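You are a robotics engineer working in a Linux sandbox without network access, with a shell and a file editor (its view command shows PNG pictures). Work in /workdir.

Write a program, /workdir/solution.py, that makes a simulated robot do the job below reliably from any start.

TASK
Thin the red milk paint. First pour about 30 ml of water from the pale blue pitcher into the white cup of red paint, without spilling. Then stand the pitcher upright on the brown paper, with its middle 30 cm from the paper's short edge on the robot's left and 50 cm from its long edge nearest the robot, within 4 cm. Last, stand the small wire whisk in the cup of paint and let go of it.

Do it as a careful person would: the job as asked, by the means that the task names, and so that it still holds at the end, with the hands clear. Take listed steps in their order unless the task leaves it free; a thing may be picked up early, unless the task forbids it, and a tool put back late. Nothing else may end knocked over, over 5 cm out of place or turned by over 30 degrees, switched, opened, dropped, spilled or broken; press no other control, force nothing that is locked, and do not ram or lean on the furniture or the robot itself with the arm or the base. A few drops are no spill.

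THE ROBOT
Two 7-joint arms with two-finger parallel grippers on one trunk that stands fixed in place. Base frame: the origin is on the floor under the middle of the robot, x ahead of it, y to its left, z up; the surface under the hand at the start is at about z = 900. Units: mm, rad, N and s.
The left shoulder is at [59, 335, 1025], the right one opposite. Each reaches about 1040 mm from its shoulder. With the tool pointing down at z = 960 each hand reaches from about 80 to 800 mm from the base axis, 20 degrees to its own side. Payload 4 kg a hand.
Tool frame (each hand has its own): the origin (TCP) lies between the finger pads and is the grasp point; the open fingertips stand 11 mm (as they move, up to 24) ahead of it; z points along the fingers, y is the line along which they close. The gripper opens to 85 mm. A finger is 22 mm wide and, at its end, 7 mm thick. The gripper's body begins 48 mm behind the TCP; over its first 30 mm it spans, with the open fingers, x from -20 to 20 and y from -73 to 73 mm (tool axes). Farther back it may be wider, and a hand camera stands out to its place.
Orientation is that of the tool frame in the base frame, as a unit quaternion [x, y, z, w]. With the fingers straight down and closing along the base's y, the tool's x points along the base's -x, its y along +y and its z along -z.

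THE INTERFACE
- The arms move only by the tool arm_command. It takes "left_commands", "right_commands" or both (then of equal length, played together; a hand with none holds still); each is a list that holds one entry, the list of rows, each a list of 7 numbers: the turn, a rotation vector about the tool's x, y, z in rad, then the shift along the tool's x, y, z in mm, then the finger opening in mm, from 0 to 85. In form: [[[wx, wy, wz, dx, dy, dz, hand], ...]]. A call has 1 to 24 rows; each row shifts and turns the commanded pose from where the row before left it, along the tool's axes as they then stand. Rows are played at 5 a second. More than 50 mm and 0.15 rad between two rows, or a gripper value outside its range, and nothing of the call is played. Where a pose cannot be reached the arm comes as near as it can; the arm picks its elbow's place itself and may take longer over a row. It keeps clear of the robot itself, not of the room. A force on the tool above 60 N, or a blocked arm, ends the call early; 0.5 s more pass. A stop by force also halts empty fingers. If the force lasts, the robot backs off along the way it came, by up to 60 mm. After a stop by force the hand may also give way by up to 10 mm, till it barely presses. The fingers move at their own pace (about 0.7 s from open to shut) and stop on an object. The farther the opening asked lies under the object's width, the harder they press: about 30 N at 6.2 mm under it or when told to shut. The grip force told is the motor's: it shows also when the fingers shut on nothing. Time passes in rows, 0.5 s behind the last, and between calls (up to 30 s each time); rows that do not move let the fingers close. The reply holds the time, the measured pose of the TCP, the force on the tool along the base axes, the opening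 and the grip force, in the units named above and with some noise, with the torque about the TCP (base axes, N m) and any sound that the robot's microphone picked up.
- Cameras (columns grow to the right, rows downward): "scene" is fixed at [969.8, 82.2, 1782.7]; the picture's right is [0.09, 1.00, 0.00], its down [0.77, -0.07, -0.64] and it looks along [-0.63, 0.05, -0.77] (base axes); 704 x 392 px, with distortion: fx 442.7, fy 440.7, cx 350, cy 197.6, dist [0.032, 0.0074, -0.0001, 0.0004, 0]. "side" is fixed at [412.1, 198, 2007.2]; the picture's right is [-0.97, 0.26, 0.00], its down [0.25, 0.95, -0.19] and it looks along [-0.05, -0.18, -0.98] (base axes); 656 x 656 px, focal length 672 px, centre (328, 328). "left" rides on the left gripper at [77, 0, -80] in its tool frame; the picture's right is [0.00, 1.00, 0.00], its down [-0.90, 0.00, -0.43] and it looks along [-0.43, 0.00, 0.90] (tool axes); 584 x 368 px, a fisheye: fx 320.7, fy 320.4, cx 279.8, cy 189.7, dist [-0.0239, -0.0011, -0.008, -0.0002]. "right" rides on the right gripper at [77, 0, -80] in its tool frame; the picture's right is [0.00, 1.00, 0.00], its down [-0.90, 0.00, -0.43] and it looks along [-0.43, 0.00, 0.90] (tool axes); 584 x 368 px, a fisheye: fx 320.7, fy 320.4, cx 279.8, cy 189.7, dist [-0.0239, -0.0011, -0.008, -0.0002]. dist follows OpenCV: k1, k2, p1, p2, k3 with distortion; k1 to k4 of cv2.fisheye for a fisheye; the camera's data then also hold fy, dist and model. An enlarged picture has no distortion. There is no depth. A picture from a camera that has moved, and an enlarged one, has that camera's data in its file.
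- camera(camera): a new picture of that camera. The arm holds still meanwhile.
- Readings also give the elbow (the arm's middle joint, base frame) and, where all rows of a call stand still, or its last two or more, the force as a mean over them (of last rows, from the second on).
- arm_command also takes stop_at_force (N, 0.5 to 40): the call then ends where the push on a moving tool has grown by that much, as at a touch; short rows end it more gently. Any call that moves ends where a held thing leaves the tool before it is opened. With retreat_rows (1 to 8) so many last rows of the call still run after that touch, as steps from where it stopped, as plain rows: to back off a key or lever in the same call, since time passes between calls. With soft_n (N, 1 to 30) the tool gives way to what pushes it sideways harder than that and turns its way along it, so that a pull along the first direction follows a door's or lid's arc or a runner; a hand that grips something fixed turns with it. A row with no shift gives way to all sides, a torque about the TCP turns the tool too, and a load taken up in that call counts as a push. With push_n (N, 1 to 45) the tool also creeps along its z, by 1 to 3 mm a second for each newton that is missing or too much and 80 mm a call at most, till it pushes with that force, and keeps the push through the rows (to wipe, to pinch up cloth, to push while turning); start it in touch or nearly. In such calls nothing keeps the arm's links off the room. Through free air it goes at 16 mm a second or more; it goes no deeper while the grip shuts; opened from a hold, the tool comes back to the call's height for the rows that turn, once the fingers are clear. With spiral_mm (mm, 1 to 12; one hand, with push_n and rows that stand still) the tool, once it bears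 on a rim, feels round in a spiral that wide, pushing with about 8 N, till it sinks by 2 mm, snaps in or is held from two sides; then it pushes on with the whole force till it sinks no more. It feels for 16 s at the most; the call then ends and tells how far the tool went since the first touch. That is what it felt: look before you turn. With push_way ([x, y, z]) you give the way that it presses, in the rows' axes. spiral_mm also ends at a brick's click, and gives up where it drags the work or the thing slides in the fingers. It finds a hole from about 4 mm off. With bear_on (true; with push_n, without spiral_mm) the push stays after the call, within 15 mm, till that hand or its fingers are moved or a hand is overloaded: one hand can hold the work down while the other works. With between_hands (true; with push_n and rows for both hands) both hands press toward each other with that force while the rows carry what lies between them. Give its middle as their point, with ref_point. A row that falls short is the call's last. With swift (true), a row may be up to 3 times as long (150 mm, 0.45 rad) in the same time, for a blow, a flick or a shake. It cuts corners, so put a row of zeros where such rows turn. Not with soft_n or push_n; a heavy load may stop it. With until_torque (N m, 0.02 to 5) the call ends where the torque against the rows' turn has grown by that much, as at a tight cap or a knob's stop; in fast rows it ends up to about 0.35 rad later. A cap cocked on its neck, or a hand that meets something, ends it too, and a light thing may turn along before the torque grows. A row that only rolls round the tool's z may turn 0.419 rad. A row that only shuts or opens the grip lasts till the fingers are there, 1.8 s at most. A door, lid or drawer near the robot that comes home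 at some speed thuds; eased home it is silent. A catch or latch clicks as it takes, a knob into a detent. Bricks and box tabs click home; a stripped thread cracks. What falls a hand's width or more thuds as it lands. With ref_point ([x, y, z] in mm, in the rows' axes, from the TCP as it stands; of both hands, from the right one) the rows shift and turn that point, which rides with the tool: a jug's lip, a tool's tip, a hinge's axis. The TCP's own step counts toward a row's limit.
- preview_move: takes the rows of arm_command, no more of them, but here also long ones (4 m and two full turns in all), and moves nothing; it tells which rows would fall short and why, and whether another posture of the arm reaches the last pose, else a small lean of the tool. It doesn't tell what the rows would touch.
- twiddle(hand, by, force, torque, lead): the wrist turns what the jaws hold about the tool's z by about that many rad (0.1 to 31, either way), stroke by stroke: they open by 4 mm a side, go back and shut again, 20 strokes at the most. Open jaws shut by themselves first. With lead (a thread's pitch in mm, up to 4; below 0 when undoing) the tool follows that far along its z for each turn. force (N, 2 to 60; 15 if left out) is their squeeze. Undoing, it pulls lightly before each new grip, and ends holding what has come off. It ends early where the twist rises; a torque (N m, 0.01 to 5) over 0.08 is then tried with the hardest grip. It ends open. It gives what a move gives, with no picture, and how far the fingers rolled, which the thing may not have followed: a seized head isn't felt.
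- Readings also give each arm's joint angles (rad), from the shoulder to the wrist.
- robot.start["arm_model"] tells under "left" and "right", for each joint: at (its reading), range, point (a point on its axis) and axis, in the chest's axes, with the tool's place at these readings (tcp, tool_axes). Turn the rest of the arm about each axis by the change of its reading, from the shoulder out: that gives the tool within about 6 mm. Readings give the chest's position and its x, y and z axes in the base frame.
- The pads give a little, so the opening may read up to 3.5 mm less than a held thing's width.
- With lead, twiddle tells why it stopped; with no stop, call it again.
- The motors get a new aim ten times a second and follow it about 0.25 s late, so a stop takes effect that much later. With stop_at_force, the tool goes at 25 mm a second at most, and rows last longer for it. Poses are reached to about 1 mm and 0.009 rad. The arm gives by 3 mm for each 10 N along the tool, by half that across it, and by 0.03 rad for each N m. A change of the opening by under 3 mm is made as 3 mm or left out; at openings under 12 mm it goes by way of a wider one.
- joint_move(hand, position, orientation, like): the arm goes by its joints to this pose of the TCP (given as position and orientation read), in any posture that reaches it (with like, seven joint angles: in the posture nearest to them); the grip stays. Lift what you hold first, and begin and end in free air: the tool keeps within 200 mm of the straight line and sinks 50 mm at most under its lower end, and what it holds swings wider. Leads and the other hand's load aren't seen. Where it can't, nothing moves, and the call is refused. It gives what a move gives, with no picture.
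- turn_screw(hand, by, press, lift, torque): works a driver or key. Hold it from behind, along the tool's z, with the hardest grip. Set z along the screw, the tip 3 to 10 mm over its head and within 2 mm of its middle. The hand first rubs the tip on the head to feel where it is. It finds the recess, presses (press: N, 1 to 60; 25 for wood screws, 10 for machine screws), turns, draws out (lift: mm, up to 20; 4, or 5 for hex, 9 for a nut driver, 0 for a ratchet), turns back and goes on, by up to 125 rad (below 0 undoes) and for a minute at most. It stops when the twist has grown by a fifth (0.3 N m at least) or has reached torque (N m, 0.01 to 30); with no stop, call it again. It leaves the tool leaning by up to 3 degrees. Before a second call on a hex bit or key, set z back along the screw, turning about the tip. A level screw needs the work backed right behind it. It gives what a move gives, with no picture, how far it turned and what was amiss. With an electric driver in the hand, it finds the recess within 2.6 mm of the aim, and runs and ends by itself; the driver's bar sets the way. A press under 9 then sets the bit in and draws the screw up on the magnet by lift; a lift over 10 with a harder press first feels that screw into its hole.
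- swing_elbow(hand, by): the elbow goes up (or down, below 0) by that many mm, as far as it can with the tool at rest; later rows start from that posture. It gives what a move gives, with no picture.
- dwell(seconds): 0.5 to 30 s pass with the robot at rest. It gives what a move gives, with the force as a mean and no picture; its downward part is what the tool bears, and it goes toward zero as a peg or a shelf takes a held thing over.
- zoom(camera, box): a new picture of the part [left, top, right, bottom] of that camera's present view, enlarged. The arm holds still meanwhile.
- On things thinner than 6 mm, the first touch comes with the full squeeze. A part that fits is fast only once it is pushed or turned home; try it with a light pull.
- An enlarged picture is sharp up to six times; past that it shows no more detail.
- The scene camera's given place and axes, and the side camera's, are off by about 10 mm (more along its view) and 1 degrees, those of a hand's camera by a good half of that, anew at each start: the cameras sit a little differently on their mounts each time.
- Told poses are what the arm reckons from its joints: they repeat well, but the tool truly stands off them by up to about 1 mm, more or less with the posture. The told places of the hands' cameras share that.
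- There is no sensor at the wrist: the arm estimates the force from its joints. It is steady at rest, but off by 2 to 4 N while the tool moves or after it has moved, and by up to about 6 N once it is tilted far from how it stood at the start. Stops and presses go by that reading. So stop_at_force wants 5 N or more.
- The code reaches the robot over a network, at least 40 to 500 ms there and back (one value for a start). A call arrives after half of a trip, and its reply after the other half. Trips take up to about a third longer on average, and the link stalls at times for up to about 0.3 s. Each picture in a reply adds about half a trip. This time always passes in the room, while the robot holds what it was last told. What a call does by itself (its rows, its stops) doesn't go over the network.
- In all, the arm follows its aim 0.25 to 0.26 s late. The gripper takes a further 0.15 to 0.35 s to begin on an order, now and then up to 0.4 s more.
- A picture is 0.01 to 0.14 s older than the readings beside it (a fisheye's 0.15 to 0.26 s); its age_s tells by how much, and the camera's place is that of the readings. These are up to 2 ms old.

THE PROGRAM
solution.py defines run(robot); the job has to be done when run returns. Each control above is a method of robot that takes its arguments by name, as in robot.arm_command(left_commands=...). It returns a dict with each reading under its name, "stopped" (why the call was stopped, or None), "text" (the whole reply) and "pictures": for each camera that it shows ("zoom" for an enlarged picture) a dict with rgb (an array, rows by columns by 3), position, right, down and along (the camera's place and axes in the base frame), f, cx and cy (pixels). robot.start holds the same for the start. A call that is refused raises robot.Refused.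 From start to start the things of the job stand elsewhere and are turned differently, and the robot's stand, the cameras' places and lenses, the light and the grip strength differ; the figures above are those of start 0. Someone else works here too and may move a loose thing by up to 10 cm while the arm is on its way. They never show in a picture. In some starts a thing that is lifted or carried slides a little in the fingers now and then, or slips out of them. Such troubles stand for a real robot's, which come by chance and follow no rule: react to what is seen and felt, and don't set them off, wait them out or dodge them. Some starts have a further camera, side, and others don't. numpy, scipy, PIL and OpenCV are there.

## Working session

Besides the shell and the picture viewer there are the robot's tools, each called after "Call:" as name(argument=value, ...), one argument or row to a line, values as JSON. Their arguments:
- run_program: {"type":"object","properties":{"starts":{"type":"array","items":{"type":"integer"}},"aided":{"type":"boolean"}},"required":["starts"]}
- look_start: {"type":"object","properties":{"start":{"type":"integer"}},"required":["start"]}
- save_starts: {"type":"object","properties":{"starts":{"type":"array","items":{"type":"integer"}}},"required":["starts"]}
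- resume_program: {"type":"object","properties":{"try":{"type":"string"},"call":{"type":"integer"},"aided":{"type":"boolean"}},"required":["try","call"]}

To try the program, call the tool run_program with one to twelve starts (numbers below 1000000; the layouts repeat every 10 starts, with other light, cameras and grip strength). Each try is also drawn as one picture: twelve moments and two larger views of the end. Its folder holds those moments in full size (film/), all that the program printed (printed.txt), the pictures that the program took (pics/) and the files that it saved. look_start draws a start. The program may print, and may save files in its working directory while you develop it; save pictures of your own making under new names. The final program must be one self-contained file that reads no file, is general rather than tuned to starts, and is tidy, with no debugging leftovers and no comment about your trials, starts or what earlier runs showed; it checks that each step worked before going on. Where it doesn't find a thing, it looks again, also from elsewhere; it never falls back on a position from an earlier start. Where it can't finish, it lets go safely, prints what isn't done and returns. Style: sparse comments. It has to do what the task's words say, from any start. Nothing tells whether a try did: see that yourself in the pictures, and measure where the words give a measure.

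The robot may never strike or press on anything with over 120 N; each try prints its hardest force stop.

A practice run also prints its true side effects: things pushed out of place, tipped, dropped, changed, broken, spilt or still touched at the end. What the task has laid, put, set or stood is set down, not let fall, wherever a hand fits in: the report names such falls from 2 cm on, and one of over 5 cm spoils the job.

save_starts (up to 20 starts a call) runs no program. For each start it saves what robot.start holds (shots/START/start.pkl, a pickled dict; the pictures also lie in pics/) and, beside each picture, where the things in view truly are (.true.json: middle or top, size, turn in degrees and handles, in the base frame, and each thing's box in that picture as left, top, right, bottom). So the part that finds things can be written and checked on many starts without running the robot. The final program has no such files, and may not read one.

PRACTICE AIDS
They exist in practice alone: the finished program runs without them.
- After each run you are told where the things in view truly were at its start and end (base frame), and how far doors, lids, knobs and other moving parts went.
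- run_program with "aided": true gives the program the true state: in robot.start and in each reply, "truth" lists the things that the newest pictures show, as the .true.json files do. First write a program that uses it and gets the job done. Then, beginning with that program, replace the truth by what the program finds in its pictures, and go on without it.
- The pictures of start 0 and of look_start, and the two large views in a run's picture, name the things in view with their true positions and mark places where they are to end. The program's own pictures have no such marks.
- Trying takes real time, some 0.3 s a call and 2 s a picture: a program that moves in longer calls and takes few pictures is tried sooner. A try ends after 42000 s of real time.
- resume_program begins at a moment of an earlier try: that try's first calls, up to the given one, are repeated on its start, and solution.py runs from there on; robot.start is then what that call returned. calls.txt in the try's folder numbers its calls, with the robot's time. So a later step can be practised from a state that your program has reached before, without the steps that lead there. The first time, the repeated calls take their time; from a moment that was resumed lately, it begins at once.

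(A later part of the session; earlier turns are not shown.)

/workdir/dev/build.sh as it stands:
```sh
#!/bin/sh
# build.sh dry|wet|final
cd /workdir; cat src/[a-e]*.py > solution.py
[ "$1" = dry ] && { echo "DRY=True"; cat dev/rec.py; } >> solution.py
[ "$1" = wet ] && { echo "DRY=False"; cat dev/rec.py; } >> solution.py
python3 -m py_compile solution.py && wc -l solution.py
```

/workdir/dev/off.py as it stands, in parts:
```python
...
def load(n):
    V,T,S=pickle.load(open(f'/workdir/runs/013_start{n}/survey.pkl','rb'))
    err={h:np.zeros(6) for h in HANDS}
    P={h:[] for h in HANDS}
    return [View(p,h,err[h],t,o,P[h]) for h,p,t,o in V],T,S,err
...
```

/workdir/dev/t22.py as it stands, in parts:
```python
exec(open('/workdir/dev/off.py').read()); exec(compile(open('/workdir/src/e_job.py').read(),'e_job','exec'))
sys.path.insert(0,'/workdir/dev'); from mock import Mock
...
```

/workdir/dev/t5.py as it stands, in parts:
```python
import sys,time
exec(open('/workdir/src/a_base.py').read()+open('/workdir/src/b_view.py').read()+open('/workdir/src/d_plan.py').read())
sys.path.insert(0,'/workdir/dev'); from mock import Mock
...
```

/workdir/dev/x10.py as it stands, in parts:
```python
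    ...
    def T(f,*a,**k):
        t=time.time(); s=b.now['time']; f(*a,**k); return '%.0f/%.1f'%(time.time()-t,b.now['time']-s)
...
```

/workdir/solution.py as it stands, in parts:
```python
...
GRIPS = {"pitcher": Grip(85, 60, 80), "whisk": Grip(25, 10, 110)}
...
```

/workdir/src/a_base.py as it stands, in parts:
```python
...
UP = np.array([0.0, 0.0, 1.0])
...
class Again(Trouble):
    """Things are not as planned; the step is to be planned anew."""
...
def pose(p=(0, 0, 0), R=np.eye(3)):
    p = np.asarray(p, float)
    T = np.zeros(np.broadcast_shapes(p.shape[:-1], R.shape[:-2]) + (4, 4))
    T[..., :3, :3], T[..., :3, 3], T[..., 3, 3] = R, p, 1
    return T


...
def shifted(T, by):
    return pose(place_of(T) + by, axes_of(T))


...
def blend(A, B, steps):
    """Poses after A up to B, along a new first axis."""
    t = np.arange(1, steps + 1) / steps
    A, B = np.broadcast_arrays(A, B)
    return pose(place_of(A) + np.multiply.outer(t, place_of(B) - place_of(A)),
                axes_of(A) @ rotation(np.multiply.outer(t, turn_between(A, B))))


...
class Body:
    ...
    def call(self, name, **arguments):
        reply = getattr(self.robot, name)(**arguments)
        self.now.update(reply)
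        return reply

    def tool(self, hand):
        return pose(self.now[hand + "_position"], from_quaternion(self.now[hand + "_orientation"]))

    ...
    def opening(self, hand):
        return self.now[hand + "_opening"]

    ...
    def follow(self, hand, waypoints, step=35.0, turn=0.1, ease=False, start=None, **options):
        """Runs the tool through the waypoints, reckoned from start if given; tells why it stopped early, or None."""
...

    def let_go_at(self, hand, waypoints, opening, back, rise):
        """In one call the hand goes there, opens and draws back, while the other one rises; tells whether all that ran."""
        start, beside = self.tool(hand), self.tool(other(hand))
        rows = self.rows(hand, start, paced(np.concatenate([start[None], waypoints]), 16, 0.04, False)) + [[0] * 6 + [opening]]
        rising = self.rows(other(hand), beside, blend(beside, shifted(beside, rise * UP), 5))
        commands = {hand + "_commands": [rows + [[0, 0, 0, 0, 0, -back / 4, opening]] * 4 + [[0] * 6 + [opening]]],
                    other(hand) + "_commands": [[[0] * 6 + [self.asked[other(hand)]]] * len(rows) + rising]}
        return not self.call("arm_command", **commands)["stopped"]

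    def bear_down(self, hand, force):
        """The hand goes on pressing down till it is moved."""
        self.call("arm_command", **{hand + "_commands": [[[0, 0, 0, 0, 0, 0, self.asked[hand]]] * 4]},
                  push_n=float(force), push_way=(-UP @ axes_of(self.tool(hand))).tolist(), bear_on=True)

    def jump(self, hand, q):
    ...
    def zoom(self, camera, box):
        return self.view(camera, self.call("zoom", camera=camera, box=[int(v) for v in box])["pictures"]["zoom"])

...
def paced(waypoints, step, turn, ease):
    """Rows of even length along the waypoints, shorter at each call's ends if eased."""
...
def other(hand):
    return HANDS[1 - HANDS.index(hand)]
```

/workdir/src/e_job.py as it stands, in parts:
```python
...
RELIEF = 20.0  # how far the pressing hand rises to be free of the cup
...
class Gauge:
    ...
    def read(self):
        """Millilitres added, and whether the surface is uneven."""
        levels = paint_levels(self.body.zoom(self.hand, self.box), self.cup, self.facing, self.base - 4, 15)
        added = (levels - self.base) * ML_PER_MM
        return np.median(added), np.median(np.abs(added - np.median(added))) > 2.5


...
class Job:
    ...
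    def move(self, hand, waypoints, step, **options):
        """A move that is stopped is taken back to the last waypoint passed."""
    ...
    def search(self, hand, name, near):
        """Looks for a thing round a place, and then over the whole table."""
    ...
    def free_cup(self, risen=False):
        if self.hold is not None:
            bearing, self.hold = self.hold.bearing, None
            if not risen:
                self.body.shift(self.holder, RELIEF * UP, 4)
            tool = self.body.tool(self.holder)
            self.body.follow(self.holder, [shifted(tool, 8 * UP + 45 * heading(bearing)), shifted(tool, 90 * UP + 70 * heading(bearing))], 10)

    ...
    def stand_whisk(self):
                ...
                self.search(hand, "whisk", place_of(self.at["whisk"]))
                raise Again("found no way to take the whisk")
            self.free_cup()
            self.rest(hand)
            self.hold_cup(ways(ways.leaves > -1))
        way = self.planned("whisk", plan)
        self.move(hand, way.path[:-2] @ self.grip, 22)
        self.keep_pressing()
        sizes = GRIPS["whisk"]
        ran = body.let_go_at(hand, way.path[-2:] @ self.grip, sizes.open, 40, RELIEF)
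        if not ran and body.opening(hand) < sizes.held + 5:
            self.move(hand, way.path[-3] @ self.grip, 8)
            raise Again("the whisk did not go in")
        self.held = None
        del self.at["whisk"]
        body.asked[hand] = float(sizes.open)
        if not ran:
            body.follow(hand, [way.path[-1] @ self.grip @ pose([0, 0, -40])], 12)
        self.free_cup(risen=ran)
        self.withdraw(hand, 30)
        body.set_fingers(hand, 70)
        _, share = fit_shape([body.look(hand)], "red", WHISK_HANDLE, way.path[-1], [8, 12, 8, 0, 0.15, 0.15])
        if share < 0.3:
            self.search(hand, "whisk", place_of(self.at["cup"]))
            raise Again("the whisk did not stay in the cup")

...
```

```bash
cd /workdir; pkill -f mc1.py; python3 - <<'E'
p='src/a_base.py'; s=open(p).read()
a=s.index('    def let_go_at('); b=s.index('    def bear_down(')
s=s[:a]+'''    def let_go_at(self, hand, waypoints, opening, back, rise):
        """In one call the hand goes there, opens and draws back, while the other one rises; tells whether all that ran."""
        start, second = self.tool(hand), other(hand)
        rows = self.rows(hand, start, paced(np.concatenate([start[None], waypoints]), 16, 0.04, False))
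        rows.append([0, 0, 0, 0, 0, 0, opening])
        leaving = [[0, 0, 0, 0, 0, -back / 4, opening]] * 4 + rows[-1:]
        waiting = [[0, 0, 0, 0, 0, 0, self.asked[second]]] * len(rows)
        rising = self.rows(second, self.tool(second), blend(self.tool(second), shifted(self.tool(second), rise * UP), 5))
        reply = self.call("arm_command", **{hand + "_commands": [rows + leaving], second + "_commands": [waiting + rising]})
        if self.opening(hand) > opening - 10:
            self.asked[hand] = float(opening)
        return not reply["stopped"]

'''+s[b:]
open(p,'w').write(s)
p='src/e_job.py'; s=open(p).read()
a=s.index('        sizes = GRIPS["whisk"]\n'); b=s.index('        self.free_cup(risen=ran)')
s=s[:a]+'''        ran = body.let_go_at(hand, way.path[-2:] @ self.grip, GRIPS["whisk"].open, 40, RELIEF)
        if not body.asked[hand]:
            self.move(hand, way.path[-3] @ self.grip, 8)
            raise Again("the whisk did not go in")
        self.held = None
        del self.at["whisk"]
        if not ran:
            body.follow(hand, [way.path[-1] @ self.grip @ pose([0, 0, -40])], 12)
'''+s[b:]
open(p,'w').write(s)
E
sh dev/build.sh final; python3 - <<'E'
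import ast,re,collections
s=open('/workdir/solution.py').read(); t=ast.parse(s); words=collections.Counter(re.findall(r'\w+',s))
names=[n.name for n in ast.walk(t) if isinstance(n,(ast.FunctionDef,ast.ClassDef))]+[n.id for n in ast.walk(t) if isinstance(n,ast.Name) and isinstance(n.ctx,ast.Store)]
print('unused',{n for n in names if words[n]<2}); print('longest',max(map(len,s.splitlines()))); print([l for l in s.splitlines() if re.search(r'open\(|pickle|truth',l)])
E
diff old/solution_final_a.py solution.py | grep '^[<>]' | grep '^>' | cut -c1-150 | sed -n 12,120p; timeout 400 python3 dev/mc.py "[9,15]"
```

```text
1693 solution.py
unused {'__call__', '__getattr__'}
longest 144
[]
>     """The tool in a thing's frame: from above, with a finger on each side of its handle."""
>     return pose(place, about("y", -lean) @ np.diag([side, -side, -1.0]))
> def approaches(arm, near, work, ready, cost, room, opening, tries=60):
>     q, i = arm.postures(work, near, tries)
>         side, lean, roll = combinations([1, -1], rad([0, 20, -18]), rad([0, -15, 15]))
>         grips = pose(R=about("x", roll)) @ [pinch([along, 0, 17 + 15 * abs(r)], s, l) for s, l, r in zip(side, lean, roll)]
>         cost = 1.2 * lean ** 2 + 0.2 * (lean < 0) + 2 * np.abs(roll)
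>     ways = approaches(arm, near, work, shifted(work, 70 * UP + 50 * heading(bearing)), 4 * pitch ** 2, room, 85, 10)
> def slides(arm, near, jug, room):
>     """Ways to pinch the pitcher's handle and slide it over the table to where it is easily taken."""
>     side, lean = combinations([1, -1], rad([-40, -20, 0, 25, 50]))
>     grips = np.array([pinch([-90, 0, 135], *option) for option in zip(side, lean)])
>     work = jug @ grips
>     ways = approaches(arm, near, work, work @ pose([0, 0, -80]), 0.2 * lean ** 2, room.including("pitcher", jug), 50)
>     ways["grip"] = grips[ways.index]
>     inward = arm.shoulder - place_of(jug)
>     length, bearing, swing = combinations([60, 120], np.arctan2(inward[1], inward[0]) + rad([-50, 0, 50]), rad([-60, -30, 0, 30, 60]))
>     ends = pose(place_of(jug) + length[:, None] * heading(bearing), axes_of(jug) @ about("z", swing))
>     paths = blend(jug, ends, 5).swapaxes(0, 1)
>     merits = np.array([grasps(arm, near, "pitcher", end, room).top for end in ends])
>     ease = np.minimum(room.gap_of("pitcher", shifted(paths, CARRY_HEIGHT * UP)).min(1) / 4 - 3, 1)
>     routes = Ways(path=paths, ease=ease, cost=length / 800 + np.abs(swing) / 8 - merits)
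>     return carried(arm, ways.best(40, np.c_[ways.index, ways.q[:, [0, 2, 4]] * 1.5]), routes, room, "pitcher", 80)
> 
> 
> RELIEF = 20.0  # how far the pressing hand rises to be free of the cup
>         if abs(np.median(self.base) - rough) > 2 or np.median(np.abs(np.diff(self.base))) > 1.2:
>     def free_cup(self, risen=False):
>             if not risen:
>                 self.body.shift(self.holder, RELIEF * UP, 4)
>     def close_in(self, name, grip):
>         """Brings the open fingers round a thing, looking on the way; tells whether they got there."""
>         for back in (GRIPS[name].back, 50):
>             self.move(self.worker, [self.at[name] @ grip @ pose([0, 0, -back])], 20)
>             self.confirm(self.worker, name)
>         goal = self.at[name] @ grip
>         self.body.follow(self.worker, [goal], 5, stop_at_force=9)
>         return norm(place_of(self.body.tool(self.worker)) - place_of(goal)) < 6
> 
>             if name == "pitcher":
>                 self.slide_jug()
>         if self.close_in(name, way.grip):
>         self.back_off_jug()
> 
>     def back_off_jug(self):
>     def slide_jug(self):
>         """A pitcher that cannot be lifted where it stands is drawn nearer by its handle."""
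>         body, hand, seen = self.body, self.worker, self.at["pitcher"]
>         way = self.travel(hand, slides(body.arms[hand], body.joints(hand), seen, self.room(hand, "pitcher")))
>         if way is None:
>             return
>         body.set_fingers(hand, 50)
>         if self.close_in("pitcher", way.grip):
>             body.set_fingers(hand, 26)
>             body.set_fingers(hand, 0)
>             if body.opening(hand) > 8:
>                 path = self.at["pitcher"] @ inv(seen) @ way.path
>                 body.follow(hand, path @ way.grip, 6, turn=0.04, ease=True)
>                 self.at["pitcher"] = path[norm(place_of(path @ way.grip) - place_of(body.tool(hand))).argmin()]
>             body.set_fingers(hand, 50)
>         self.back_off_jug()
> 
>         if max(ways.top, merit) < -1:
>             self.slide_jug()
>             raise Again("the pitcher was out of reach")
>         ran = body.let_go_at(hand, way.path[-2:] @ self.grip, GRIPS["whisk"].open, 40, RELIEF)
>         if not body.asked[hand]:
>         if not ran:
>             body.follow(hand, [way.path[-1] @ self.grip @ pose([0, 0, -40])], 12)
>         self.free_cup(risen=ran)
15 d[50 50] jug [622. 209.] 114 cup [ 434. -167.] 17s put OK 
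9 d[ 0 50] jug [693. 205.] 130 cup [ 339. -127.] 21s put OK 
```

```bash
cd /workdir; cp solution.py old/solution_final_b.py; mkdir -p old/src11; cp src/* old/src11/; md5sum solution.py
```

```text
9fb201a5335d4265ae03466837f71fd7  solution.py
```

Call:
run_program(
  starts=[180,181,182,183,184,185,186,187,188,189],
)

```text
start 180: the program ran to its end; ended at 316 s after 150 calls; force stops 0; side effects: none; picture: runs/049_start180/film.png
truly, at the start (base frame, mm): pale blue pitcher middle [627.0, 249.0, 978.0], turned 99.0 degrees; paint cup middle [358.0, -216.0, 938.0], turned -148.0 degrees; papered table top top [540.0, -350.0, 900.0], turned -90.0 degrees; mini whisk middle [316.0, -49.0, 912.0], turned -6.0 degrees; white mixing cup middle [280.0, 545.0, 938.0], turned -90.0 degrees; kitchen scale tare button middle [238.0, 679.0, 919.0], slid to -0.0 (shut 0.0, open 2.0); bottle cap middle [326.0, 273.0, 1030.0], turned -28.0 degrees; powder spoon middle [475.0, 650.0, 909.0], turned -87.0 degrees; two-inch paint brush middle [405.0, 7.0, 907.0], turned 4.0 degrees; kitchen scale middle [320.0, 740.0, 909.0], turned -86.0 degrees; yellow mixing cup middle [580.0, 550.0, 938.0], turned -90.0 degrees; bonding agent bottle middle [326.0, 273.0, 967.0], turned -28.0 degrees; kraft paper sheet middle [534.0, -366.0, 900.0], its own corners [[172.0, 361.0, 900.0], [165.0, -1089.0, 900.0], [887.0, -1094.0, 900.0], [888.0, 385.0, 900.0]], 100% lying open; powder tub middle [590.0, 760.0, 943.0], turned -55.0 degrees; mixer switch middle [424.0, 872.0, 933.0], slid to 0.0 (shut 0.0, open 12.0); cordless paint mixer middle [423.0, 872.0, 915.0], turned -90.0 degrees
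truly, at the end (base frame, mm): pale blue pitcher middle [661.0, 71.0, 978.0], turned 155.0 degrees; paint cup middle [357.0, -216.0, 938.0], turned -148.0 degrees; papered table top top [540.0, -350.0, 900.0], turned -90.0 degrees; mini whisk middle [377.0, -202.0, 960.0], turned -150.0 degrees; bottle cap middle [324.0, 270.0, 1030.0], turned -28.0 degrees; bonding agent bottle middle [324.0, 270.0, 967.0], turned -28.0 degrees; white mixing cup middle [280.0, 545.0, 938.0], turned -90.0 degrees; half-painted board middle [504.0, -475.0, 910.0], turned -21.0 degrees; used measuring scoop middle [355.0, 179.0, 918.0], turned -90.0 degrees; kraft paper sheet middle [534.0, -367.0, 901.0], its own corners [[170.0, 357.0, 900.0], [165.0, -1089.0, 900.0], [887.0, -1094.0, 900.0], [886.0, 385.0, 900.0]], 100% lying open; kitchen scale tare button middle [238.0, 679.0, 919.0], slid to -0.0 (shut 0.0, open 2.0); powder spoon middle [475.0, 650.0, 909.0], turned -87.0 degrees; yellow mixing cup middle [580.0, 550.0, 938.0], turned -90.0 degrees
truly, parts that move: kitchen scale tare button slides from 0 (shut) to 2 (open) mm: -0 at the start, -0 to -0 on the way, -0 at the end; mixer switch slides from 0 (shut) to 12 (open) mm: 0 at the start, 0 to 0 on the way, 0 at the end
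Trying again: the pitcher slid in the fingers.
Done, with about 29 ml poured.

start 181: the program ran to its end; ended at 405 s after 193 calls; force stops 0; side effects: none; picture: runs/049_start181/film.png
truly, at the start (base frame, mm): pale blue pitcher middle [510.0, 370.0, 978.0], turned 89.0 degrees; paint cup middle [502.0, -71.0, 938.0], turned -75.0 degrees; papered table top top [540.0, -300.0, 900.0], turned -90.0 degrees; mini whisk middle [316.0, 1.0, 912.0], turned -6.0 degrees; bottle cap middle [326.0, 323.0, 1030.0], turned -28.0 degrees; bonding agent bottle middle [326.0, 323.0, 967.0], turned -28.0 degrees; used measuring scoop middle [356.0, 231.0, 918.0], turned -90.0 degrees; two-inch paint brush middle [405.0, 57.0, 907.0], turned 4.0 degrees; kraft paper sheet middle [534.0, -316.0, 900.0], its own corners [[172.0, 411.0, 900.0], [165.0, -1039.0, 900.0], [887.0, -1044.0, 900.0], [888.0, 435.0, 900.0]], 100% lying open; white mixing cup middle [280.0, 595.0, 938.0], turned -90.0 degrees
truly, at the end (base frame, mm): pale blue pitcher middle [661.0, 127.0, 978.0], turned -142.0 degrees; paint cup middle [503.0, -70.0, 938.0], turned -75.0 degrees; papered table top top [540.0, -300.0, 900.0], turned -90.0 degrees; mini whisk middle [520.0, -53.0, 960.0], turned -133.0 degrees; bottle cap middle [326.0, 323.0, 1030.0], turned -28.0 degrees; bonding agent bottle middle [326.0, 323.0, 967.0], turned -28.0 degrees; white mixing cup middle [280.0, 595.0, 938.0], turned -90.0 degrees; used measuring scoop middle [356.0, 231.0, 918.0], turned -90.0 degrees; half-painted board middle [504.0, -425.0, 910.0], turned -21.0 degrees; kraft paper sheet middle [534.0, -316.0, 900.0], its own corners [[172.0, 411.0, 900.0], [165.0, -1039.0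, 900.0], [887.0, -1044.0, 900.0], [888.0, 435.0, 900.0]], 100% lying open; wax lump middle [339.0, -697.0, 906.0], turned -90.0 degrees
Trying again: the pitcher slid in the fingers.
Trying again: the pitcher slid in the fingers.
Done, with about 28 ml poured.

start 182: the program ran to its end; ended at 358 s after 186 calls; force stops 0; side effects: none; picture: runs/049_start182/film.png
truly, at the start (base frame, mm): pale blue pitcher middle [535.0, 141.0, 978.0], turned -105.0 degrees; paint cup middle [521.0, -184.0, 938.0], turned 108.0 degrees; papered table top top [540.0, -400.0, 900.0], turned -90.0 degrees; mini whisk middle [316.0, -99.0, 912.0], turned -6.0 degrees; bottle cap middle [326.0, 223.0, 1030.0], turned -28.0 degrees; bonding agent bottle middle [326.0, 223.0, 967.0], turned -28.0 degrees; used measuring scoop middle [356.0, 131.0, 918.0], turned -90.0 degrees; two-inch paint brush middle [405.0, -43.0, 907.0], turned 4.0 degrees; white mixing cup middle [280.0, 495.0, 938.0], turned -90.0 degrees
truly, at the end (base frame, mm): pale blue pitcher middle [654.0, 34.0, 978.0], turned -123.0 degrees; paint cup middle [521.0, -185.0, 938.0], turned 108.0 degrees; papered table top top [540.0, -400.0, 900.0], turned -90.0 degrees; mini whisk middle [545.0, -182.0, 960.0], turned -178.0 degrees; bottle cap middle [326.0, 223.0, 1030.0], turned -28.0 degrees; white mixing cup middle [280.0, 495.0, 938.0], turned -90.0 degrees; bonding agent bottle middle [326.0, 223.0, 967.0], turned -28.0 degrees; kitchen scale tare button middle [238.0, 629.0, 919.0], slid to -0.0 (shut 0.0, open 2.0); powder spoon middle [475.0, 600.0, 909.0], turned -87.0 degrees; half-painted board middle [504.0, -525.0, 910.0], turned -21.0 degrees; kraft paper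 sheet middle [534.0, -416.0, 900.0], its own corners [[172.0, 310.0, 900.0], [166.0, -1140.0, 900.0], [888.0, -1144.0, 900.0], [887.0, 335.0, 900.0]], 100% lying open; yellow mixing cup middle [580.0, 500.0, 938.0], turned -90.0 degrees; kitchen scale middle [320.0, 690.0, 909.0], turned -86.0 degrees; used measuring scoop middle [356.0, 131.0, 918.0], turned -90.0 degrees
truly, parts that move: kitchen scale tare button slides from 0 (shut) to 2 (open) mm: -0 at the start, -0 to -0 on the way, -0 at the end
Trying again: the pitcher slid in the fingers.
Trying again: the pitcher slid in the fingers.
Trying again: the pitcher slid in the fingers.
Done, with about 37 ml poured.

start 183: the program ran to its end; ended at 277 s after 149 calls; force stops 0; side effects: none; picture: runs/049_start183/film.png
truly, at the start (base frame, mm): pale blue pitcher middle [673.0, 237.0, 978.0], turned -136.0 degrees; paint cup middle [195.0, -198.0, 938.0], turned 92.0 degrees; papered table top top [540.0, -400.0, 900.0], turned -90.0 degrees; mini whisk middle [316.0, -99.0, 912.0], turned -6.0 degrees; white mixing cup middle [280.0, 495.0, 938.0], turned -90.0 degrees; kitchen scale tare button middle [238.0, 629.0, 919.0], slid to -0.0 (shut 0.0, open 2.0); powder spoon middle [475.0, 600.0, 909.0], turned -87.0 degrees; kitchen scale middle [320.0, 690.0, 909.0], turned -86.0 degrees; two-inch paint brush middle [405.0, -43.0, 907.0], turned 4.0 degrees; bottle cap middle [326.0, 223.0, 1030.0], turned -28.0 degrees; yellow mixing cup middle [580.0, 500.0, 938.0], turned -90.0 degrees; mixer switch middle [424.0, 822.0, 933.0], slid to 0.0 (shut 0.0, open 12.0); bonding agent bottle middle [326.0, 223.0, 967.0], turned -28.0 degrees; powder tub middle [590.0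, 710.0, 943.0], turned -55.0 degrees; cordless paint mixer middle [423.0, 822.0, 915.0], turned -90.0 degrees; used measuring scoop middle [356.0, 131.0, 918.0], turned -90.0 degrees
truly, at the end (base frame, mm): pale blue pitcher middle [647.0, 18.0, 978.0], turned 30.0 degrees; paint cup middle [195.0, -190.0, 938.0], turned 102.0 degrees; papered table top top [540.0, -400.0, 900.0], turned -90.0 degrees; mini whisk middle [172.0, -198.0, 959.0], turned 32.0 degrees; bottle cap middle [325.0, 222.0, 1030.0], turned -28.0 degrees; white mixing cup middle [280.0, 495.0, 938.0], turned -90.0 degrees; bonding agent bottle middle [325.0, 222.0, 967.0], turned -28.0 degrees; half-painted board middle [504.0, -524.0, 910.0], turned -21.0 degrees; kraft paper sheet middle [534.0, -416.0, 900.0], its own corners [[172.0, 310.0, 900.0], [165.0, -1139.0, 900.0], [887.0, -1144.0, 900.0], [887.0, 335.0, 900.0]], 100% lying open; yellow mixing cup middle [580.0, 500.0, 938.0], turned -90.0 degrees; kitchen scale middle [320.0, 690.0, 909.0], turned -86.0 degrees; used measuring scoop middle [356.0, 131.0, 918.0], turned -90.0 degrees
truly, parts that move: kitchen scale tare button slides from 0 (shut) to 2 (open) mm: -0 at the start, -0 to -0 on the way, -0 at the end; mixer switch slides from 0 (shut) to 12 (open) mm: 0 at the start, 0 to 0 on the way, 0 at the end
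Done, with about 30 ml poured.

start 184: the program ran to its end; ended at 269 s after 128 calls; force stops 0; side effects: none; picture: runs/049_start184/film.png
truly, at the start (base frame, mm): pale blue pitcher middle [568.0, 288.0, 978.0], turned 160.0 degrees; paint cup middle [498.0, -144.0, 938.0], turned 154.0 degrees; papered table top top [540.0, -300.0, 900.0], turned -90.0 degrees; mini whisk middle [316.0, 1.0, 912.0], turned -6.0 degrees; bottle cap middle [326.0, 323.0, 1030.0], turned -28.0 degrees; used measuring scoop middle [356.0, 231.0, 918.0], turned -90.0 degrees; bonding agent bottle middle [326.0, 323.0, 967.0], turned -28.0 degrees; two-inch paint brush middle [405.0, 57.0, 907.0], turned 4.0 degrees; kraft paper sheet middle [534.0, -316.0, 900.0], its own corners [[172.0, 411.0, 900.0], [165.0, -1039.0, 900.0], [887.0, -1044.0, 900.0], [888.0, 435.0, 900.0]], 100% lying open; half-painted board middle [504.0, -424.0, 910.0], turned -21.0 degrees
truly, at the end (base frame, mm): pale blue pitcher middle [654.0, 131.0, 978.0], turned -116.0 degrees; paint cup middle [498.0, -143.0, 938.0], turned 154.0 degrees; papered table top top [540.0, -300.0, 900.0], turned -90.0 degrees; mini whisk middle [522.0, -139.0, 960.0], turned -164.0 degrees; bottle cap middle [323.0, 320.0, 1030.0], turned -28.0 degrees; bonding agent bottle middle [323.0, 320.0, 967.0], turned -28.0 degrees; white mixing cup middle [280.0, 595.0, 938.0], turned -90.0 degrees; used measuring scoop middle [354.0, 228.0, 918.0], turned -90.0 degrees; half-painted board middle [504.0, -424.0, 910.0], turned -21.0 degrees; kraft paper sheet middle [534.0, -317.0, 901.0], its own corners [[169.0, 407.0, 900.0], [166.0, -1040.0, 900.0], [888.0, -1044.0, 900.0], [885.0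, 436.0, 900.0]], 100% lying open; wax lump middle [339.0, -697.0, 906.0], turned -90.0 degrees
Done, with about 32 ml poured.

start 185: the program ran to its end; ended at 292 s after 137 calls; force stops 0; side effects: none; picture: runs/049_start185/film.png
truly, at the start (base frame, mm): pale blue pitcher middle [552.0, 197.0, 978.0], turned 75.0 degrees; paint cup middle [357.0, -229.0, 938.0], turned -89.0 degrees; papered table top top [540.0, -350.0, 900.0], turned -90.0 degrees; mini whisk middle [316.0, -49.0, 912.0], turned -6.0 degrees; bottle cap middle [326.0, 273.0, 1030.0], turned -28.0 degrees; bonding agent bottle middle [326.0, 273.0, 967.0], turned -28.0 degrees; used measuring scoop middle [356.0, 181.0, 918.0], turned -90.0 degrees; two-inch paint brush middle [405.0, 7.0, 907.0], turned 4.0 degrees; kraft paper sheet middle [534.0, -366.0, 900.0], its own corners [[172.0, 361.0, 900.0], [165.0, -1089.0, 900.0], [887.0, -1094.0, 900.0], [888.0, 385.0, 900.0]], 100% lying open
truly, at the end (base frame, mm): pale blue pitcher middle [657.0, 72.0, 978.0], turned -177.0 degrees; paint cup middle [353.0, -228.0, 938.0], turned -90.0 degrees; papered table top top [540.0, -350.0, 900.0], turned -90.0 degrees; mini whisk middle [372.0, -213.0, 960.0], turned -144.0 degrees; bottle cap middle [326.0, 273.0, 1030.0], turned -28.0 degrees; bonding agent bottle middle [326.0, 273.0, 967.0], turned -28.0 degrees; white mixing cup middle [280.0, 545.0, 938.0], turned -90.0 degrees; half-painted board middle [504.0, -475.0, 910.0], turned -21.0 degrees; used measuring scoop middle [356.0, 181.0, 918.0], turned -90.0 degrees; kraft paper sheet middle [534.0, -366.0, 900.0], its own corners [[172.0, 360.0, 900.0], [165.0, -1089.0, 900.0], [887.0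, -1094.0, 900.0], [888.0, 385.0, 900.0]], 100% lying open; kitchen scale tare button middle [238.0, 679.0, 919.0], slid to -0.0 (shut 0.0, open 2.0); powder spoon middle [475.0, 650.0, 909.0], turned -87.0 degrees; yellow mixing cup middle [580.0, 550.0, 938.0], turned -90.0 degrees
truly, parts that move: kitchen scale tare button slides from 0 (shut) to 2 (open) mm: -0 at the start, -0 to -0 on the way, -0 at the end
Trying again: the pitcher slid in the fingers.
Done, with about 29 ml poured.

start 186: the program ran to its end; ended at 281 s after 159 calls; force stops 0; side effects: none; picture: runs/049_start186/film.png
truly, at the start (base frame, mm): pale blue pitcher middle [621.0, 328.0, 978.0], turned 39.0 degrees; paint cup middle [225.0, -186.0, 938.0], turned -66.0 degrees; papered table top top [540.0, -350.0, 900.0], turned -90.0 degrees; mini whisk middle [316.0, -49.0, 912.0], turned -6.0 degrees; white mixing cup middle [280.0, 545.0, 938.0], turned -90.0 degrees; kitchen scale tare button middle [238.0, 679.0, 919.0], slid to -0.0 (shut 0.0, open 2.0); two-inch paint brush middle [405.0, 7.0, 907.0], turned 4.0 degrees; kitchen scale middle [320.0, 740.0, 909.0], turned -86.0 degrees; powder spoon middle [475.0, 650.0, 909.0], turned -87.0 degrees; bottle cap middle [326.0, 273.0, 1030.0], turned -28.0 degrees; yellow mixing cup middle [580.0, 550.0, 938.0], turned -90.0 degrees; bonding agent bottle middle [326.0, 273.0, 967.0], turned -28.0 degrees; mixer switch middle [424.0, 872.0, 933.0], slid to 0.0 (shut 0.0, open 12.0); kraft paper sheet middle [534.0, -366.0, 900.0], its own corners [[172.0, 361.0, 900.0], [165.0, -1089.0, 900.0], [887.0, -1094.0, 900.0], [888.0, 385.0, 900.0]], 100% lying open; used measuring scoop middle [356.0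, 181.0, 918.0], turned -90.0 degrees; powder tub middle [590.0, 760.0, 943.0], turned -55.0 degrees
truly, at the end (base frame, mm): pale blue pitcher middle [647.0, 73.0, 978.0], turned 17.0 degrees; paint cup middle [224.0, -186.0, 938.0], turned -67.0 degrees; papered table top top [540.0, -350.0, 900.0], turned -90.0 degrees; mini whisk middle [204.0, -200.0, 960.0], turned 27.0 degrees; bottle cap middle [326.0, 273.0, 1030.0], turned -28.0 degrees; bonding agent bottle middle [326.0, 273.0, 967.0], turned -28.0 degrees; white mixing cup middle [280.0, 545.0, 938.0], turned -90.0 degrees; half-painted board middle [504.0, -475.0, 910.0], turned -21.0 degrees; used measuring scoop middle [356.0, 181.0, 918.0], turned -90.0 degrees; kraft paper sheet middle [534.0, -366.0, 900.0], its own corners [[172.0, 361.0, 900.0], [165.0, -1089.0, 900.0], [887.0, -1094.0, 900.0], [888.0, 385.0, 900.0]], 100% lying open; kitchen scale tare button middle [238.0, 679.0, 919.0], slid to -0.0 (shut 0.0, open 2.0); powder spoon middle [475.0, 650.0, 909.0], turned -87.0 degrees; yellow mixing cup middle [580.0, 550.0, 938.0], turned -90.0 degrees
truly, parts that move: kitchen scale tare button slides from 0 (shut) to 2 (open) mm: -0 at the start, -0 to -0 on the way, -0 at the end; mixer switch slides from 0 (shut) to 12 (open) mm: 0 at the start, 0 to 0 on the way, 0 at the end
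Done, with about 31 ml poured.

start 187: the program ran to its end; ended at 384 s after 159 calls; force stops 0; side effects: none; picture: runs/049_start187/film.png
truly, at the start (base frame, mm): pale blue pitcher middle [745.0, 215.0, 978.0], turned -170.0 degrees; paint cup middle [247.0, -120.0, 938.0], turned 138.0 degrees; papered table top top [590.0, -300.0, 900.0], turned -90.0 degrees; mini whisk middle [366.0, 1.0, 912.0], turned -6.0 degrees; bottle cap middle [376.0, 323.0, 1030.0], turned -28.0 degrees; bonding agent bottle middle [376.0, 323.0, 967.0], turned -28.0 degrees; used measuring scoop middle [406.0, 231.0, 918.0], turned -90.0 degrees; two-inch paint brush middle [455.0, 57.0, 907.0], turned 4.0 degrees; kraft paper sheet middle [584.0, -316.0, 900.0], its own corners [[222.0, 411.0, 900.0], [215.0, -1039.0, 900.0], [937.0, -1044.0, 900.0], [938.0, 435.0, 900.0]], 100% lying open; half-painted board middle [554.0, -424.0, 910.0], turned -21.0 degrees
truly, at the end (base frame, mm): pale blue pitcher middle [696.0, 120.0, 978.0], turned 165.0 degrees; paint cup middle [246.0, -120.0, 938.0], turned 138.0 degrees; papered table top top [590.0, -300.0, 900.0], turned -90.0 degrees; mini whisk middle [222.0, -125.0, 960.0], turned 14.0 degrees; bottle cap middle [376.0, 323.0, 1030.0], turned -28.0 degrees; bonding agent bottle middle [376.0, 323.0, 967.0], turned -28.0 degrees; white mixing cup middle [330.0, 595.0, 938.0], turned -90.0 degrees; used measuring scoop middle [406.0, 231.0, 918.0], turned -90.0 degrees; half-painted board middle [554.0, -424.0, 910.0], turned -21.0 degrees; wax lump middle [389.0, -697.0, 906.0], turned -90.0 degrees; kitchen scale tare button middle [288.0, 729.0, 919.0], slid to -0.0 (shut 0.0, open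 2.0)
truly, parts that move: kitchen scale tare button slides from 0 (shut) to 2 (open) mm: -0 at the start, -0 to -0 on the way, -0 at the end
Done, with about 36 ml poured.

start 188: the program ran to its end; ended at 330 s after 156 calls; force stops 0; side effects: none; picture: runs/049_start188/film.png
truly, at the start (base frame, mm): pale blue pitcher middle [647.0, 269.0, 978.0], turned -70.0 degrees; paint cup middle [291.0, -153.0, 938.0], turned 99.0 degrees; papered table top top [540.0, -300.0, 900.0], turned -90.0 degrees; mini whisk middle [316.0, 1.0, 912.0], turned -6.0 degrees; white mixing cup middle [280.0, 595.0, 938.0], turned -90.0 degrees; bottle cap middle [326.0, 323.0, 1030.0], turned -28.0 degrees; kitchen scale tare button middle [238.0, 729.0, 919.0], slid to -0.0 (shut 0.0, open 2.0); powder spoon middle [475.0, 700.0, 909.0], turned -87.0 degrees; bonding agent bottle middle [326.0, 323.0, 967.0], turned -28.0 degrees; kitchen scale middle [320.0, 790.0, 909.0], turned -86.0 degrees; yellow mixing cup middle [580.0, 600.0, 938.0], turned -90.0 degrees; two-inch paint brush middle [405.0, 57.0, 907.0], turned 4.0 degrees; kraft paper sheet middle [534.0, -316.0, 900.0], its own corners [[172.0, 411.0, 900.0], [165.0, -1039.0, 900.0], [887.0, -1044.0, 900.0], [888.0, 435.0, 900.0]], 100% lying open; half-painted board middle [504.0, -424.0, 910.0], turned -21.0 degrees; used measuring scoop middle [356.0, 231.0, 918.0], turned -90.0 degrees; mixer switch middle [424.0, 922.0, 933.0], slid to 0.0 (shut 0.0, open 12.0)
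truly, at the end (base frame, mm): pale blue pitcher middle [650.0, 117.0, 978.0], turned 39.0 degrees; paint cup middle [291.0, -152.0, 938.0], turned 99.0 degrees; papered table top top [540.0, -300.0, 900.0], turned -90.0 degrees; mini whisk middle [268.0, -146.0, 960.0], turned -16.0 degrees; bottle cap middle [326.0, 323.0, 1030.0], turned -28.0 degrees; bonding agent bottle middle [326.0, 323.0, 967.0], turned -28.0 degrees; white mixing cup middle [280.0, 595.0, 938.0], turned -90.0 degrees; used measuring scoop middle [356.0, 231.0, 918.0], turned -90.0 degrees; half-painted board middle [504.0, -424.0, 910.0], turned -21.0 degrees; kraft paper sheet middle [534.0, -316.0, 900.0], its own corners [[172.0, 411.0, 900.0], [165.0, -1039.0, 900.0], [887.0, -1044.0, 900.0], [888.0, 435.0, 900.0]], 100% lying open; wax lump middle [339.0, -697.0, 906.0], turned -90.0 degrees
truly, parts that move: kitchen scale tare button slides from 0 (shut) to 2 (open) mm: -0 at the start, -0 to -0 on the way, -0 at the end; mixer switch slides from 0 (shut) to 12 (open) mm: 0 at the start, 0 to 0 on the way, 0 at the end
Done, with about 32 ml poured.

start 189: the program ran to its end; ended at 294 s after 142 calls; force stops 0; side effects: none; picture: runs/049_start189/film.png
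truly, at the start (base frame, mm): pale blue pitcher middle [562.0, 248.0, 978.0], turned -61.0 degrees; paint cup middle [524.0, -175.0, 938.0], turned -102.0 degrees; papered table top top [540.0, -400.0, 900.0], turned -90.0 degrees; mini whisk middle [316.0, -99.0, 912.0], turned -6.0 degrees; bottle cap middle [326.0, 223.0, 1030.0], turned -28.0 degrees; bonding agent bottle middle [326.0, 223.0, 967.0], turned -28.0 degrees; used measuring scoop middle [356.0, 131.0, 918.0], turned -90.0 degrees; two-inch paint brush middle [405.0, -43.0, 907.0], turned 4.0 degrees
truly, at the end (base frame, mm): pale blue pitcher middle [663.0, 25.0, 978.0], turned -168.0 degrees; paint cup middle [525.0, -175.0, 938.0], turned -102.0 degrees; papered table top top [540.0, -400.0, 900.0], turned -90.0 degrees; mini whisk middle [549.0, -178.0, 960.0], turned 179.0 degrees; bottle cap middle [326.0, 223.0, 1030.0], turned -28.0 degrees; white mixing cup middle [280.0, 495.0, 938.0], turned -90.0 degrees; bonding agent bottle middle [326.0, 223.0, 967.0], turned -28.0 degrees; half-painted board middle [504.0, -525.0, 910.0], turned -21.0 degrees; powder spoon middle [475.0, 600.0, 909.0], turned -87.0 degrees; kraft paper sheet middle [534.0, -416.0, 900.0], its own corners [[172.0, 311.0, 900.0], [165.0, -1139.0, 900.0], [887.0, -1144.0, 900.0], [888.0, 335.0, 900.0]], 100% lying open; yellow mixing cup middle [580.0, 500.0, 938.0], turned -90.0 degrees; used measuring scoop middle [356.0, 131.0, 918.0], turned -90.0 degrees
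truly, parts that move: kitchen scale tare button slides from 0 (shut) to 2 (open) mm: -0 at the start, -0 to -0 on the way, -0 at the end
Done, with about 27 ml poured.
```

```bash
cd /workdir; ls runs/049_start182 runs/049_start182/film | tr '\n' ' '; ls runs/049_start182/pics | sed -n 60,75p | tr '\n' ' '; sed -n 1,3p runs/049_start182/calls.txt | cut -c1-200; cat dev/t50.py
```

```text
runs/049_start182: calls.txt film film.png pics printed.txt solution.py  runs/049_start182/film: 00_0s.png 01_27s.png 02_48s.png 03_73s.png 04_89s.png 05_125s.png 06_157s.png 07_196s.png 08_239s.png 09_267s.png 10_316s.png 11_358s.png 128_left.png 134_left.json 134_left.png 137_left.json 137_left.png 139_left.json 139_left.png 142_left.json 142_left.png 144_right.json 144_right.png 145_zoom.json 145_zoom.png 147_zoom.json 147_zoom.png 149_zoom.json 1 1.7 s arm_command
2 13.0 s joint_move
3 13.1 s camera
import sys
exec(open('/workdir/dev/off.py').read()); SRC=open('/workdir/src/e_job.py').read()
for a in sys.argv[1:]:
    x,y=a.split('=>'); assert x in SRC,x; SRC=SRC.replace(x,y)
exec(SRC)
rng=np.random.default_rng(1)
class Sim:
    def __init__(s,rtt,churn):
        s.rtt=rtt; s.now={'time':0.}; s.t=0; s.th=s.cmd=38.; s.ths=rng.uniform(60,71); s.V=0; s.H=[(-9,0)]; s.wake=None; s.early=rng.uniform(-.2,.8); s.rate=0; s.last=0; s.n=0; s.pours=0
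        s.K=rng.uniform(16,23); s.p,s.E1=[(1,16),(1.45,26),(2.3,36)][rng.integers(3)]; s.E1*=np.exp(rng.normal()*.12); s.surge=rng.uniform(.1,.3); s.noise=6 if churn else rng.choice([1,1.5,2.5]); s.off=rng.uniform(2.5,5.5)+(churn==1)*rng.uniform(3,11)-(churn==2)*6; s.early+=(churn==2)*rng.uniform(2,6); s.churn=churn; s.dips=rng.random()<.3; s.jit=0; s.Q=[]; s.maxq=0
    def run(s,T):
        for _ in range(int(T/.02+.5)):
            s.t+=.02; s.cmd+=s.rate*.02; s.Q.append(s.cmd+s.jit); new=s.Q[max(-13,-len(s.Q))]; w=(new-s.th)/.02; s.th=new
            E=max(s.K*(s.th+s.surge*np.clip(w,-20,8)-s.ths)-s.V,0); q=min((E/s.E1)**s.p*5,E/.02,40); s.V+=q*.02; s.H.append((s.t,s.V))
            if q>.3: s.last=s.t
            if s.wake is None and s.th>s.ths-s.early: s.wake=s.t
            if w<-3 and s.churn and s.wake and rng.random()<.1: s.churn=0; s.noise=2; s.off=4
    def half(s): s.run(s.rtt*.5*(1+rng.exponential(.25))+(.3*rng.random() if rng.random()<.03 else 0))
    def tip(s,to,speed):
        s.half(); n=max(1,int(np.ceil(abs(rad(to-s.cmd))/speed+1e-9))); s.rate=(to-s.cmd)/(n*.2); s.pours+=to<s.cmd-5; s.run(n*.2); s.jit=rng.normal()*.15; s.rate=0; s.cmd=to; s.run(.5); s.now['time']=s.t; s.meas=s.th+rng.normal()*.05; s.half()
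    def wait(s,T): s.half(); s.run(T); s.now['time']=s.t; s.half()
    def zoom(s,*a):
        s.n+=1; s.half(); v=np.interp(s.t-.1,*zip(*s.H))
        s.rough=False
        if s.wake is None: v+=rng.normal()*.4-10*(s.dips and s.th>s.ths-8 and rng.random()<.2); s.rough=rng.random()<.02
        elif s.t-s.last>2.5 and s.th<s.ths-5: v+=rng.normal()*(1+s.noise/8)
        else: v+=-s.off-rng.uniform(0,7)*(s.t-s.wake<1.2)*(s.churn==0)+rng.standard_t(4)*s.noise*.8*(.4 if s.churn==2 else 1); s.rough=rng.random()<(.65 if s.churn else .08)
        s.half(); s.half(); s.run(.06); return v+s.rough*np.linspace(-10,10,11)
paint_levels=lambda v,*a:v/ML_PER_MM
def ginit(g,body,*a): g.body=body; g.hand=g.box=g.cup=g.facing=None; g.base=np.zeros(11)
Gauge.__init__=ginit
def tip(j,yaw,tilt,speed): j.tilt=tilt; j.body.tip(np.degrees(tilt),speed)
Job.tip=tip; Job.move=lambda *a,**k:None; Job.pose_of=lambda j,n:pose(R=about('y',rad(j.body.meas)))
class time:
    sleep=lambda d:J[0].body.run(d)
J=[0]
def case(a):
    global rng
    rtt,churn=a; R=[]; rng=np.random.default_rng(1)
    for k in range(150):
        j=J[0]=Job.__new__(Job); j.body=Sim(rtt,churn); j.poured=0; j.held='pitcher'; j.at={'cup':np.eye(4)}; j.grip=np.eye(4); j.worker=j.holder=0; j.hold=Ways(bearing=0); j.meter(0.); R.append((j.body.V,j.body.last-j.body.wake,j.body.n,j.body.pours-1))
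    R=np.array(R); return '%s %s %s out25-35 %.2f out20-40 %.2f awake %.1f pics %.0f pours %.2f'%(rtt,churn,np.percentile(R[:,0],[0,5,50,95,100]).round(1),(abs(R[:,0]-30)>6).mean(),(abs(R[:,0]-30)>10).mean(),R[:,1].mean(),R[:,2].mean(),R[:,3].mean())
import multiprocessing as mp
with mp.Pool(2) as P: print('\n'.join(P.map(case,[(r,c) for c in (0,1,2) for r in (.06,.15,.3,.5)])))
```

View /workdir/runs/049_start182/film.png

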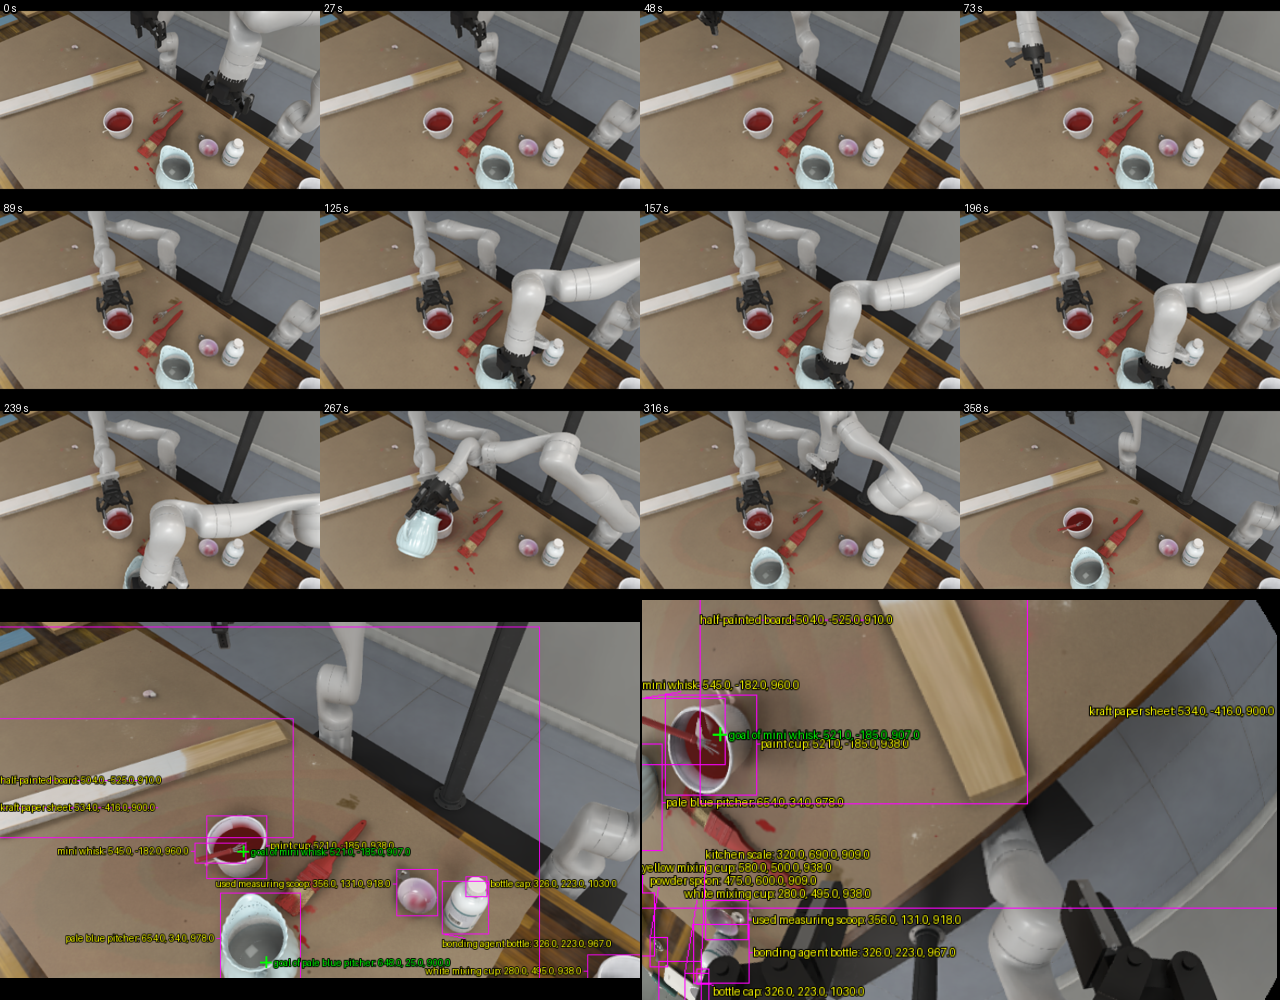

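```bash
cd /workdir; cat > dev/t76.py <<'E'
import glob,re,numpy as np
A=[]
for b in ('040','042','047'):
    for d in sorted(glob.glob('/workdir/runs/%s*'%b)):
        t=open(d+'/out.txt').read(); s=re.findall(r'SETTLE (\S+) expected (\S+)',t); beat=re.findall(r'beat (\S+)',t)
        if s: A.append(float(s[-1][0])); print(d[-3:],'/'.join(x[0] for x in s),'b'+beat[-1],end=' | ')
for b in ('043','049'):
    for d in sorted(glob.glob('/workdir/runs/%s*'%b)):
        m=re.search(r'about (\d+)',open(d+'/printed.txt').read())
        if m: A.append(float(m[1])); print(d[-3:],m[1],end=' | ')
A=np.array(A); print('\n',len(A),A.mean(),A.std(),np.sort(A))
E
python3 dev/t76.py
cat > dev/t77.py <<'E'
exec(open('/workdir/dev/joblib.py').read())
import json
from PIL import Image
for run in sys.argv[1:]:
    d='/workdir/runs/'+run; T={int(l.split()[0]):float(l.split()[1]) for l in open(d+'/calls.txt')}; Z=sorted(glob.glob(d+'/pics/*zoom.png'))
    print(run,json.load(open(Z[0][:-3]+'json')).keys()); ims=[np.array(Image.open(z).convert('RGB')) for z in Z]; n=[int(z.split('/')[-1][:3]) for z in Z]
    col=np.hstack([im[:,im.shape[1]//2-14:im.shape[1]//2+14] for im in ims]); cv2.imwrite('/workdir/dev/strip_%s.png'%run[-3:],col[60:420,:,::-1]); print([(k,T[k]) for k in n])
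E
python3 dev/t77.py 049_start182 049_start187 043_start176 | cut -c1-700; python3 - <<'E'
import cv2,numpy as np
I=[cv2.imread('/workdir/dev/strip_%d.png'%n) for n in (182,187,176)]; W=max(i.shape[1] for i in I)
cv2.imwrite('/workdir/dev/strips.png',np.vstack([np.pad(i,((0,4),(0,W-i.shape[1]),(0,0))) for i in I]))
E
```

```text
150 24.1/31.6 b1.1 | 151 35.1 b0.9 | 152 29.5 b0.9 | 153 30.9 b1.0 | 154 33.0 b0.9 | 155 35.1 b2.7 | 156 17.4/28.0 b1.4 | 157 29.5 b1.0 | 158 31.2 b1.3 | 159 24.8 b1.2 | 160 -1.4/29.1 b1.1 | 161 6.7/32.7 b0.9 | 162 30.2 b1.3 | 163 3.5/32.3 b1.0 | 164 -0.7/30.5 b1.0 | 165 30.9 b1.1 | 166 -0.7/34.1 b1.8 | 167 18.5/30.5 b1.7 | 168 35.1 b1.6 | 169 3.2/31.6 b0.8 | 900 33.0 b1.3 | 901 0.0/31.2 b1.5 | 902 35.5 b1.4 | 903 33.7 b0.8 | 904 30.2 b0.9 | 905 28.8 b1.2 | 906 29.8 b1.7 | 907 26.6 b1.0 | 908 33.0 b1.0 | 909 30.9 b2.0 | 170 26 | 171 28 | 172 31 | 173 32 | 174 30 | 175 28 | 176 39 | 177 30 | 178 34 | 179 32 | 180 29 | 181 28 | 182 37 | 183 30 | 184 32 | 185 29 | 186 31 | 187 36 | 188 32 | 189 27 | 
 50 31.188000000000002 2.8396929411469825 [24.8 26.  26.6 27.  28.  28.  28.  28.  28.8 29.  29.  29.1 29.5 29.5
 29.8 30.  30.  30.  30.2 30.2 30.5 30.5 30.9 30.9 30.9 31.  31.  31.2
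 31.2 31.6 31.6 32.  32.  32.  32.  32.3 32.7 33.  33.  33.  33.7 34.
 34.1 35.1 35.1 35.1 35.5 36.  37.  39. ]
049_start182 dict_keys(['position', 'right', 'down', 'along', 'f', 'cx', 'cy', 'age_s'])
[(145, 271.8), (147, 276.5), (149, 276.9), (151, 279.7), (153, 283.9), (155, 287.5), (157, 290.5), (159, 295.5), (162, 301.4), (164, 303.8), (166, 308.6), (168, 312.2), (170, 315.6), (173, 317.2), (174, 320.0), (175, 321.2)]
049_start187 dict_keys(['position', 'right', 'down', 'along', 'f', 'cx', 'cy', 'age_s'])
[(108, 271.3), (110, 273.3), (112, 275.2), (114, 277.0), (117, 279.4), (119, 281.3), (121, 286.7), (124, 288.6), (125, 291.8), (126, 297.0), (129, 303.4), (131, 308.9), (133, 314.9), (135, 319.3), (137, 322.3), (139, 338.3), (141, 341.8), (144, 344.6), (147, 351.8), (148, 353.7), (149, 358.5)]
043_start176 dict_keys(['position', 'right', 'down', 'along', 'f', 'cx', 'cy', 'age_s'])
[(108, 229.0), (110, 230.8), (112, 232.5), (114, 234.2), (116, 236.3), (119, 240.7), (121, 244.3), (123, 248.9), (125, 254.5), (127, 259.8), (129, 265.1), (131, 269.3), (134, 274.6), (136, 283.7), (138, 285.6), (141, 290.8), (142, 292.3), (143, 294.2)]
```

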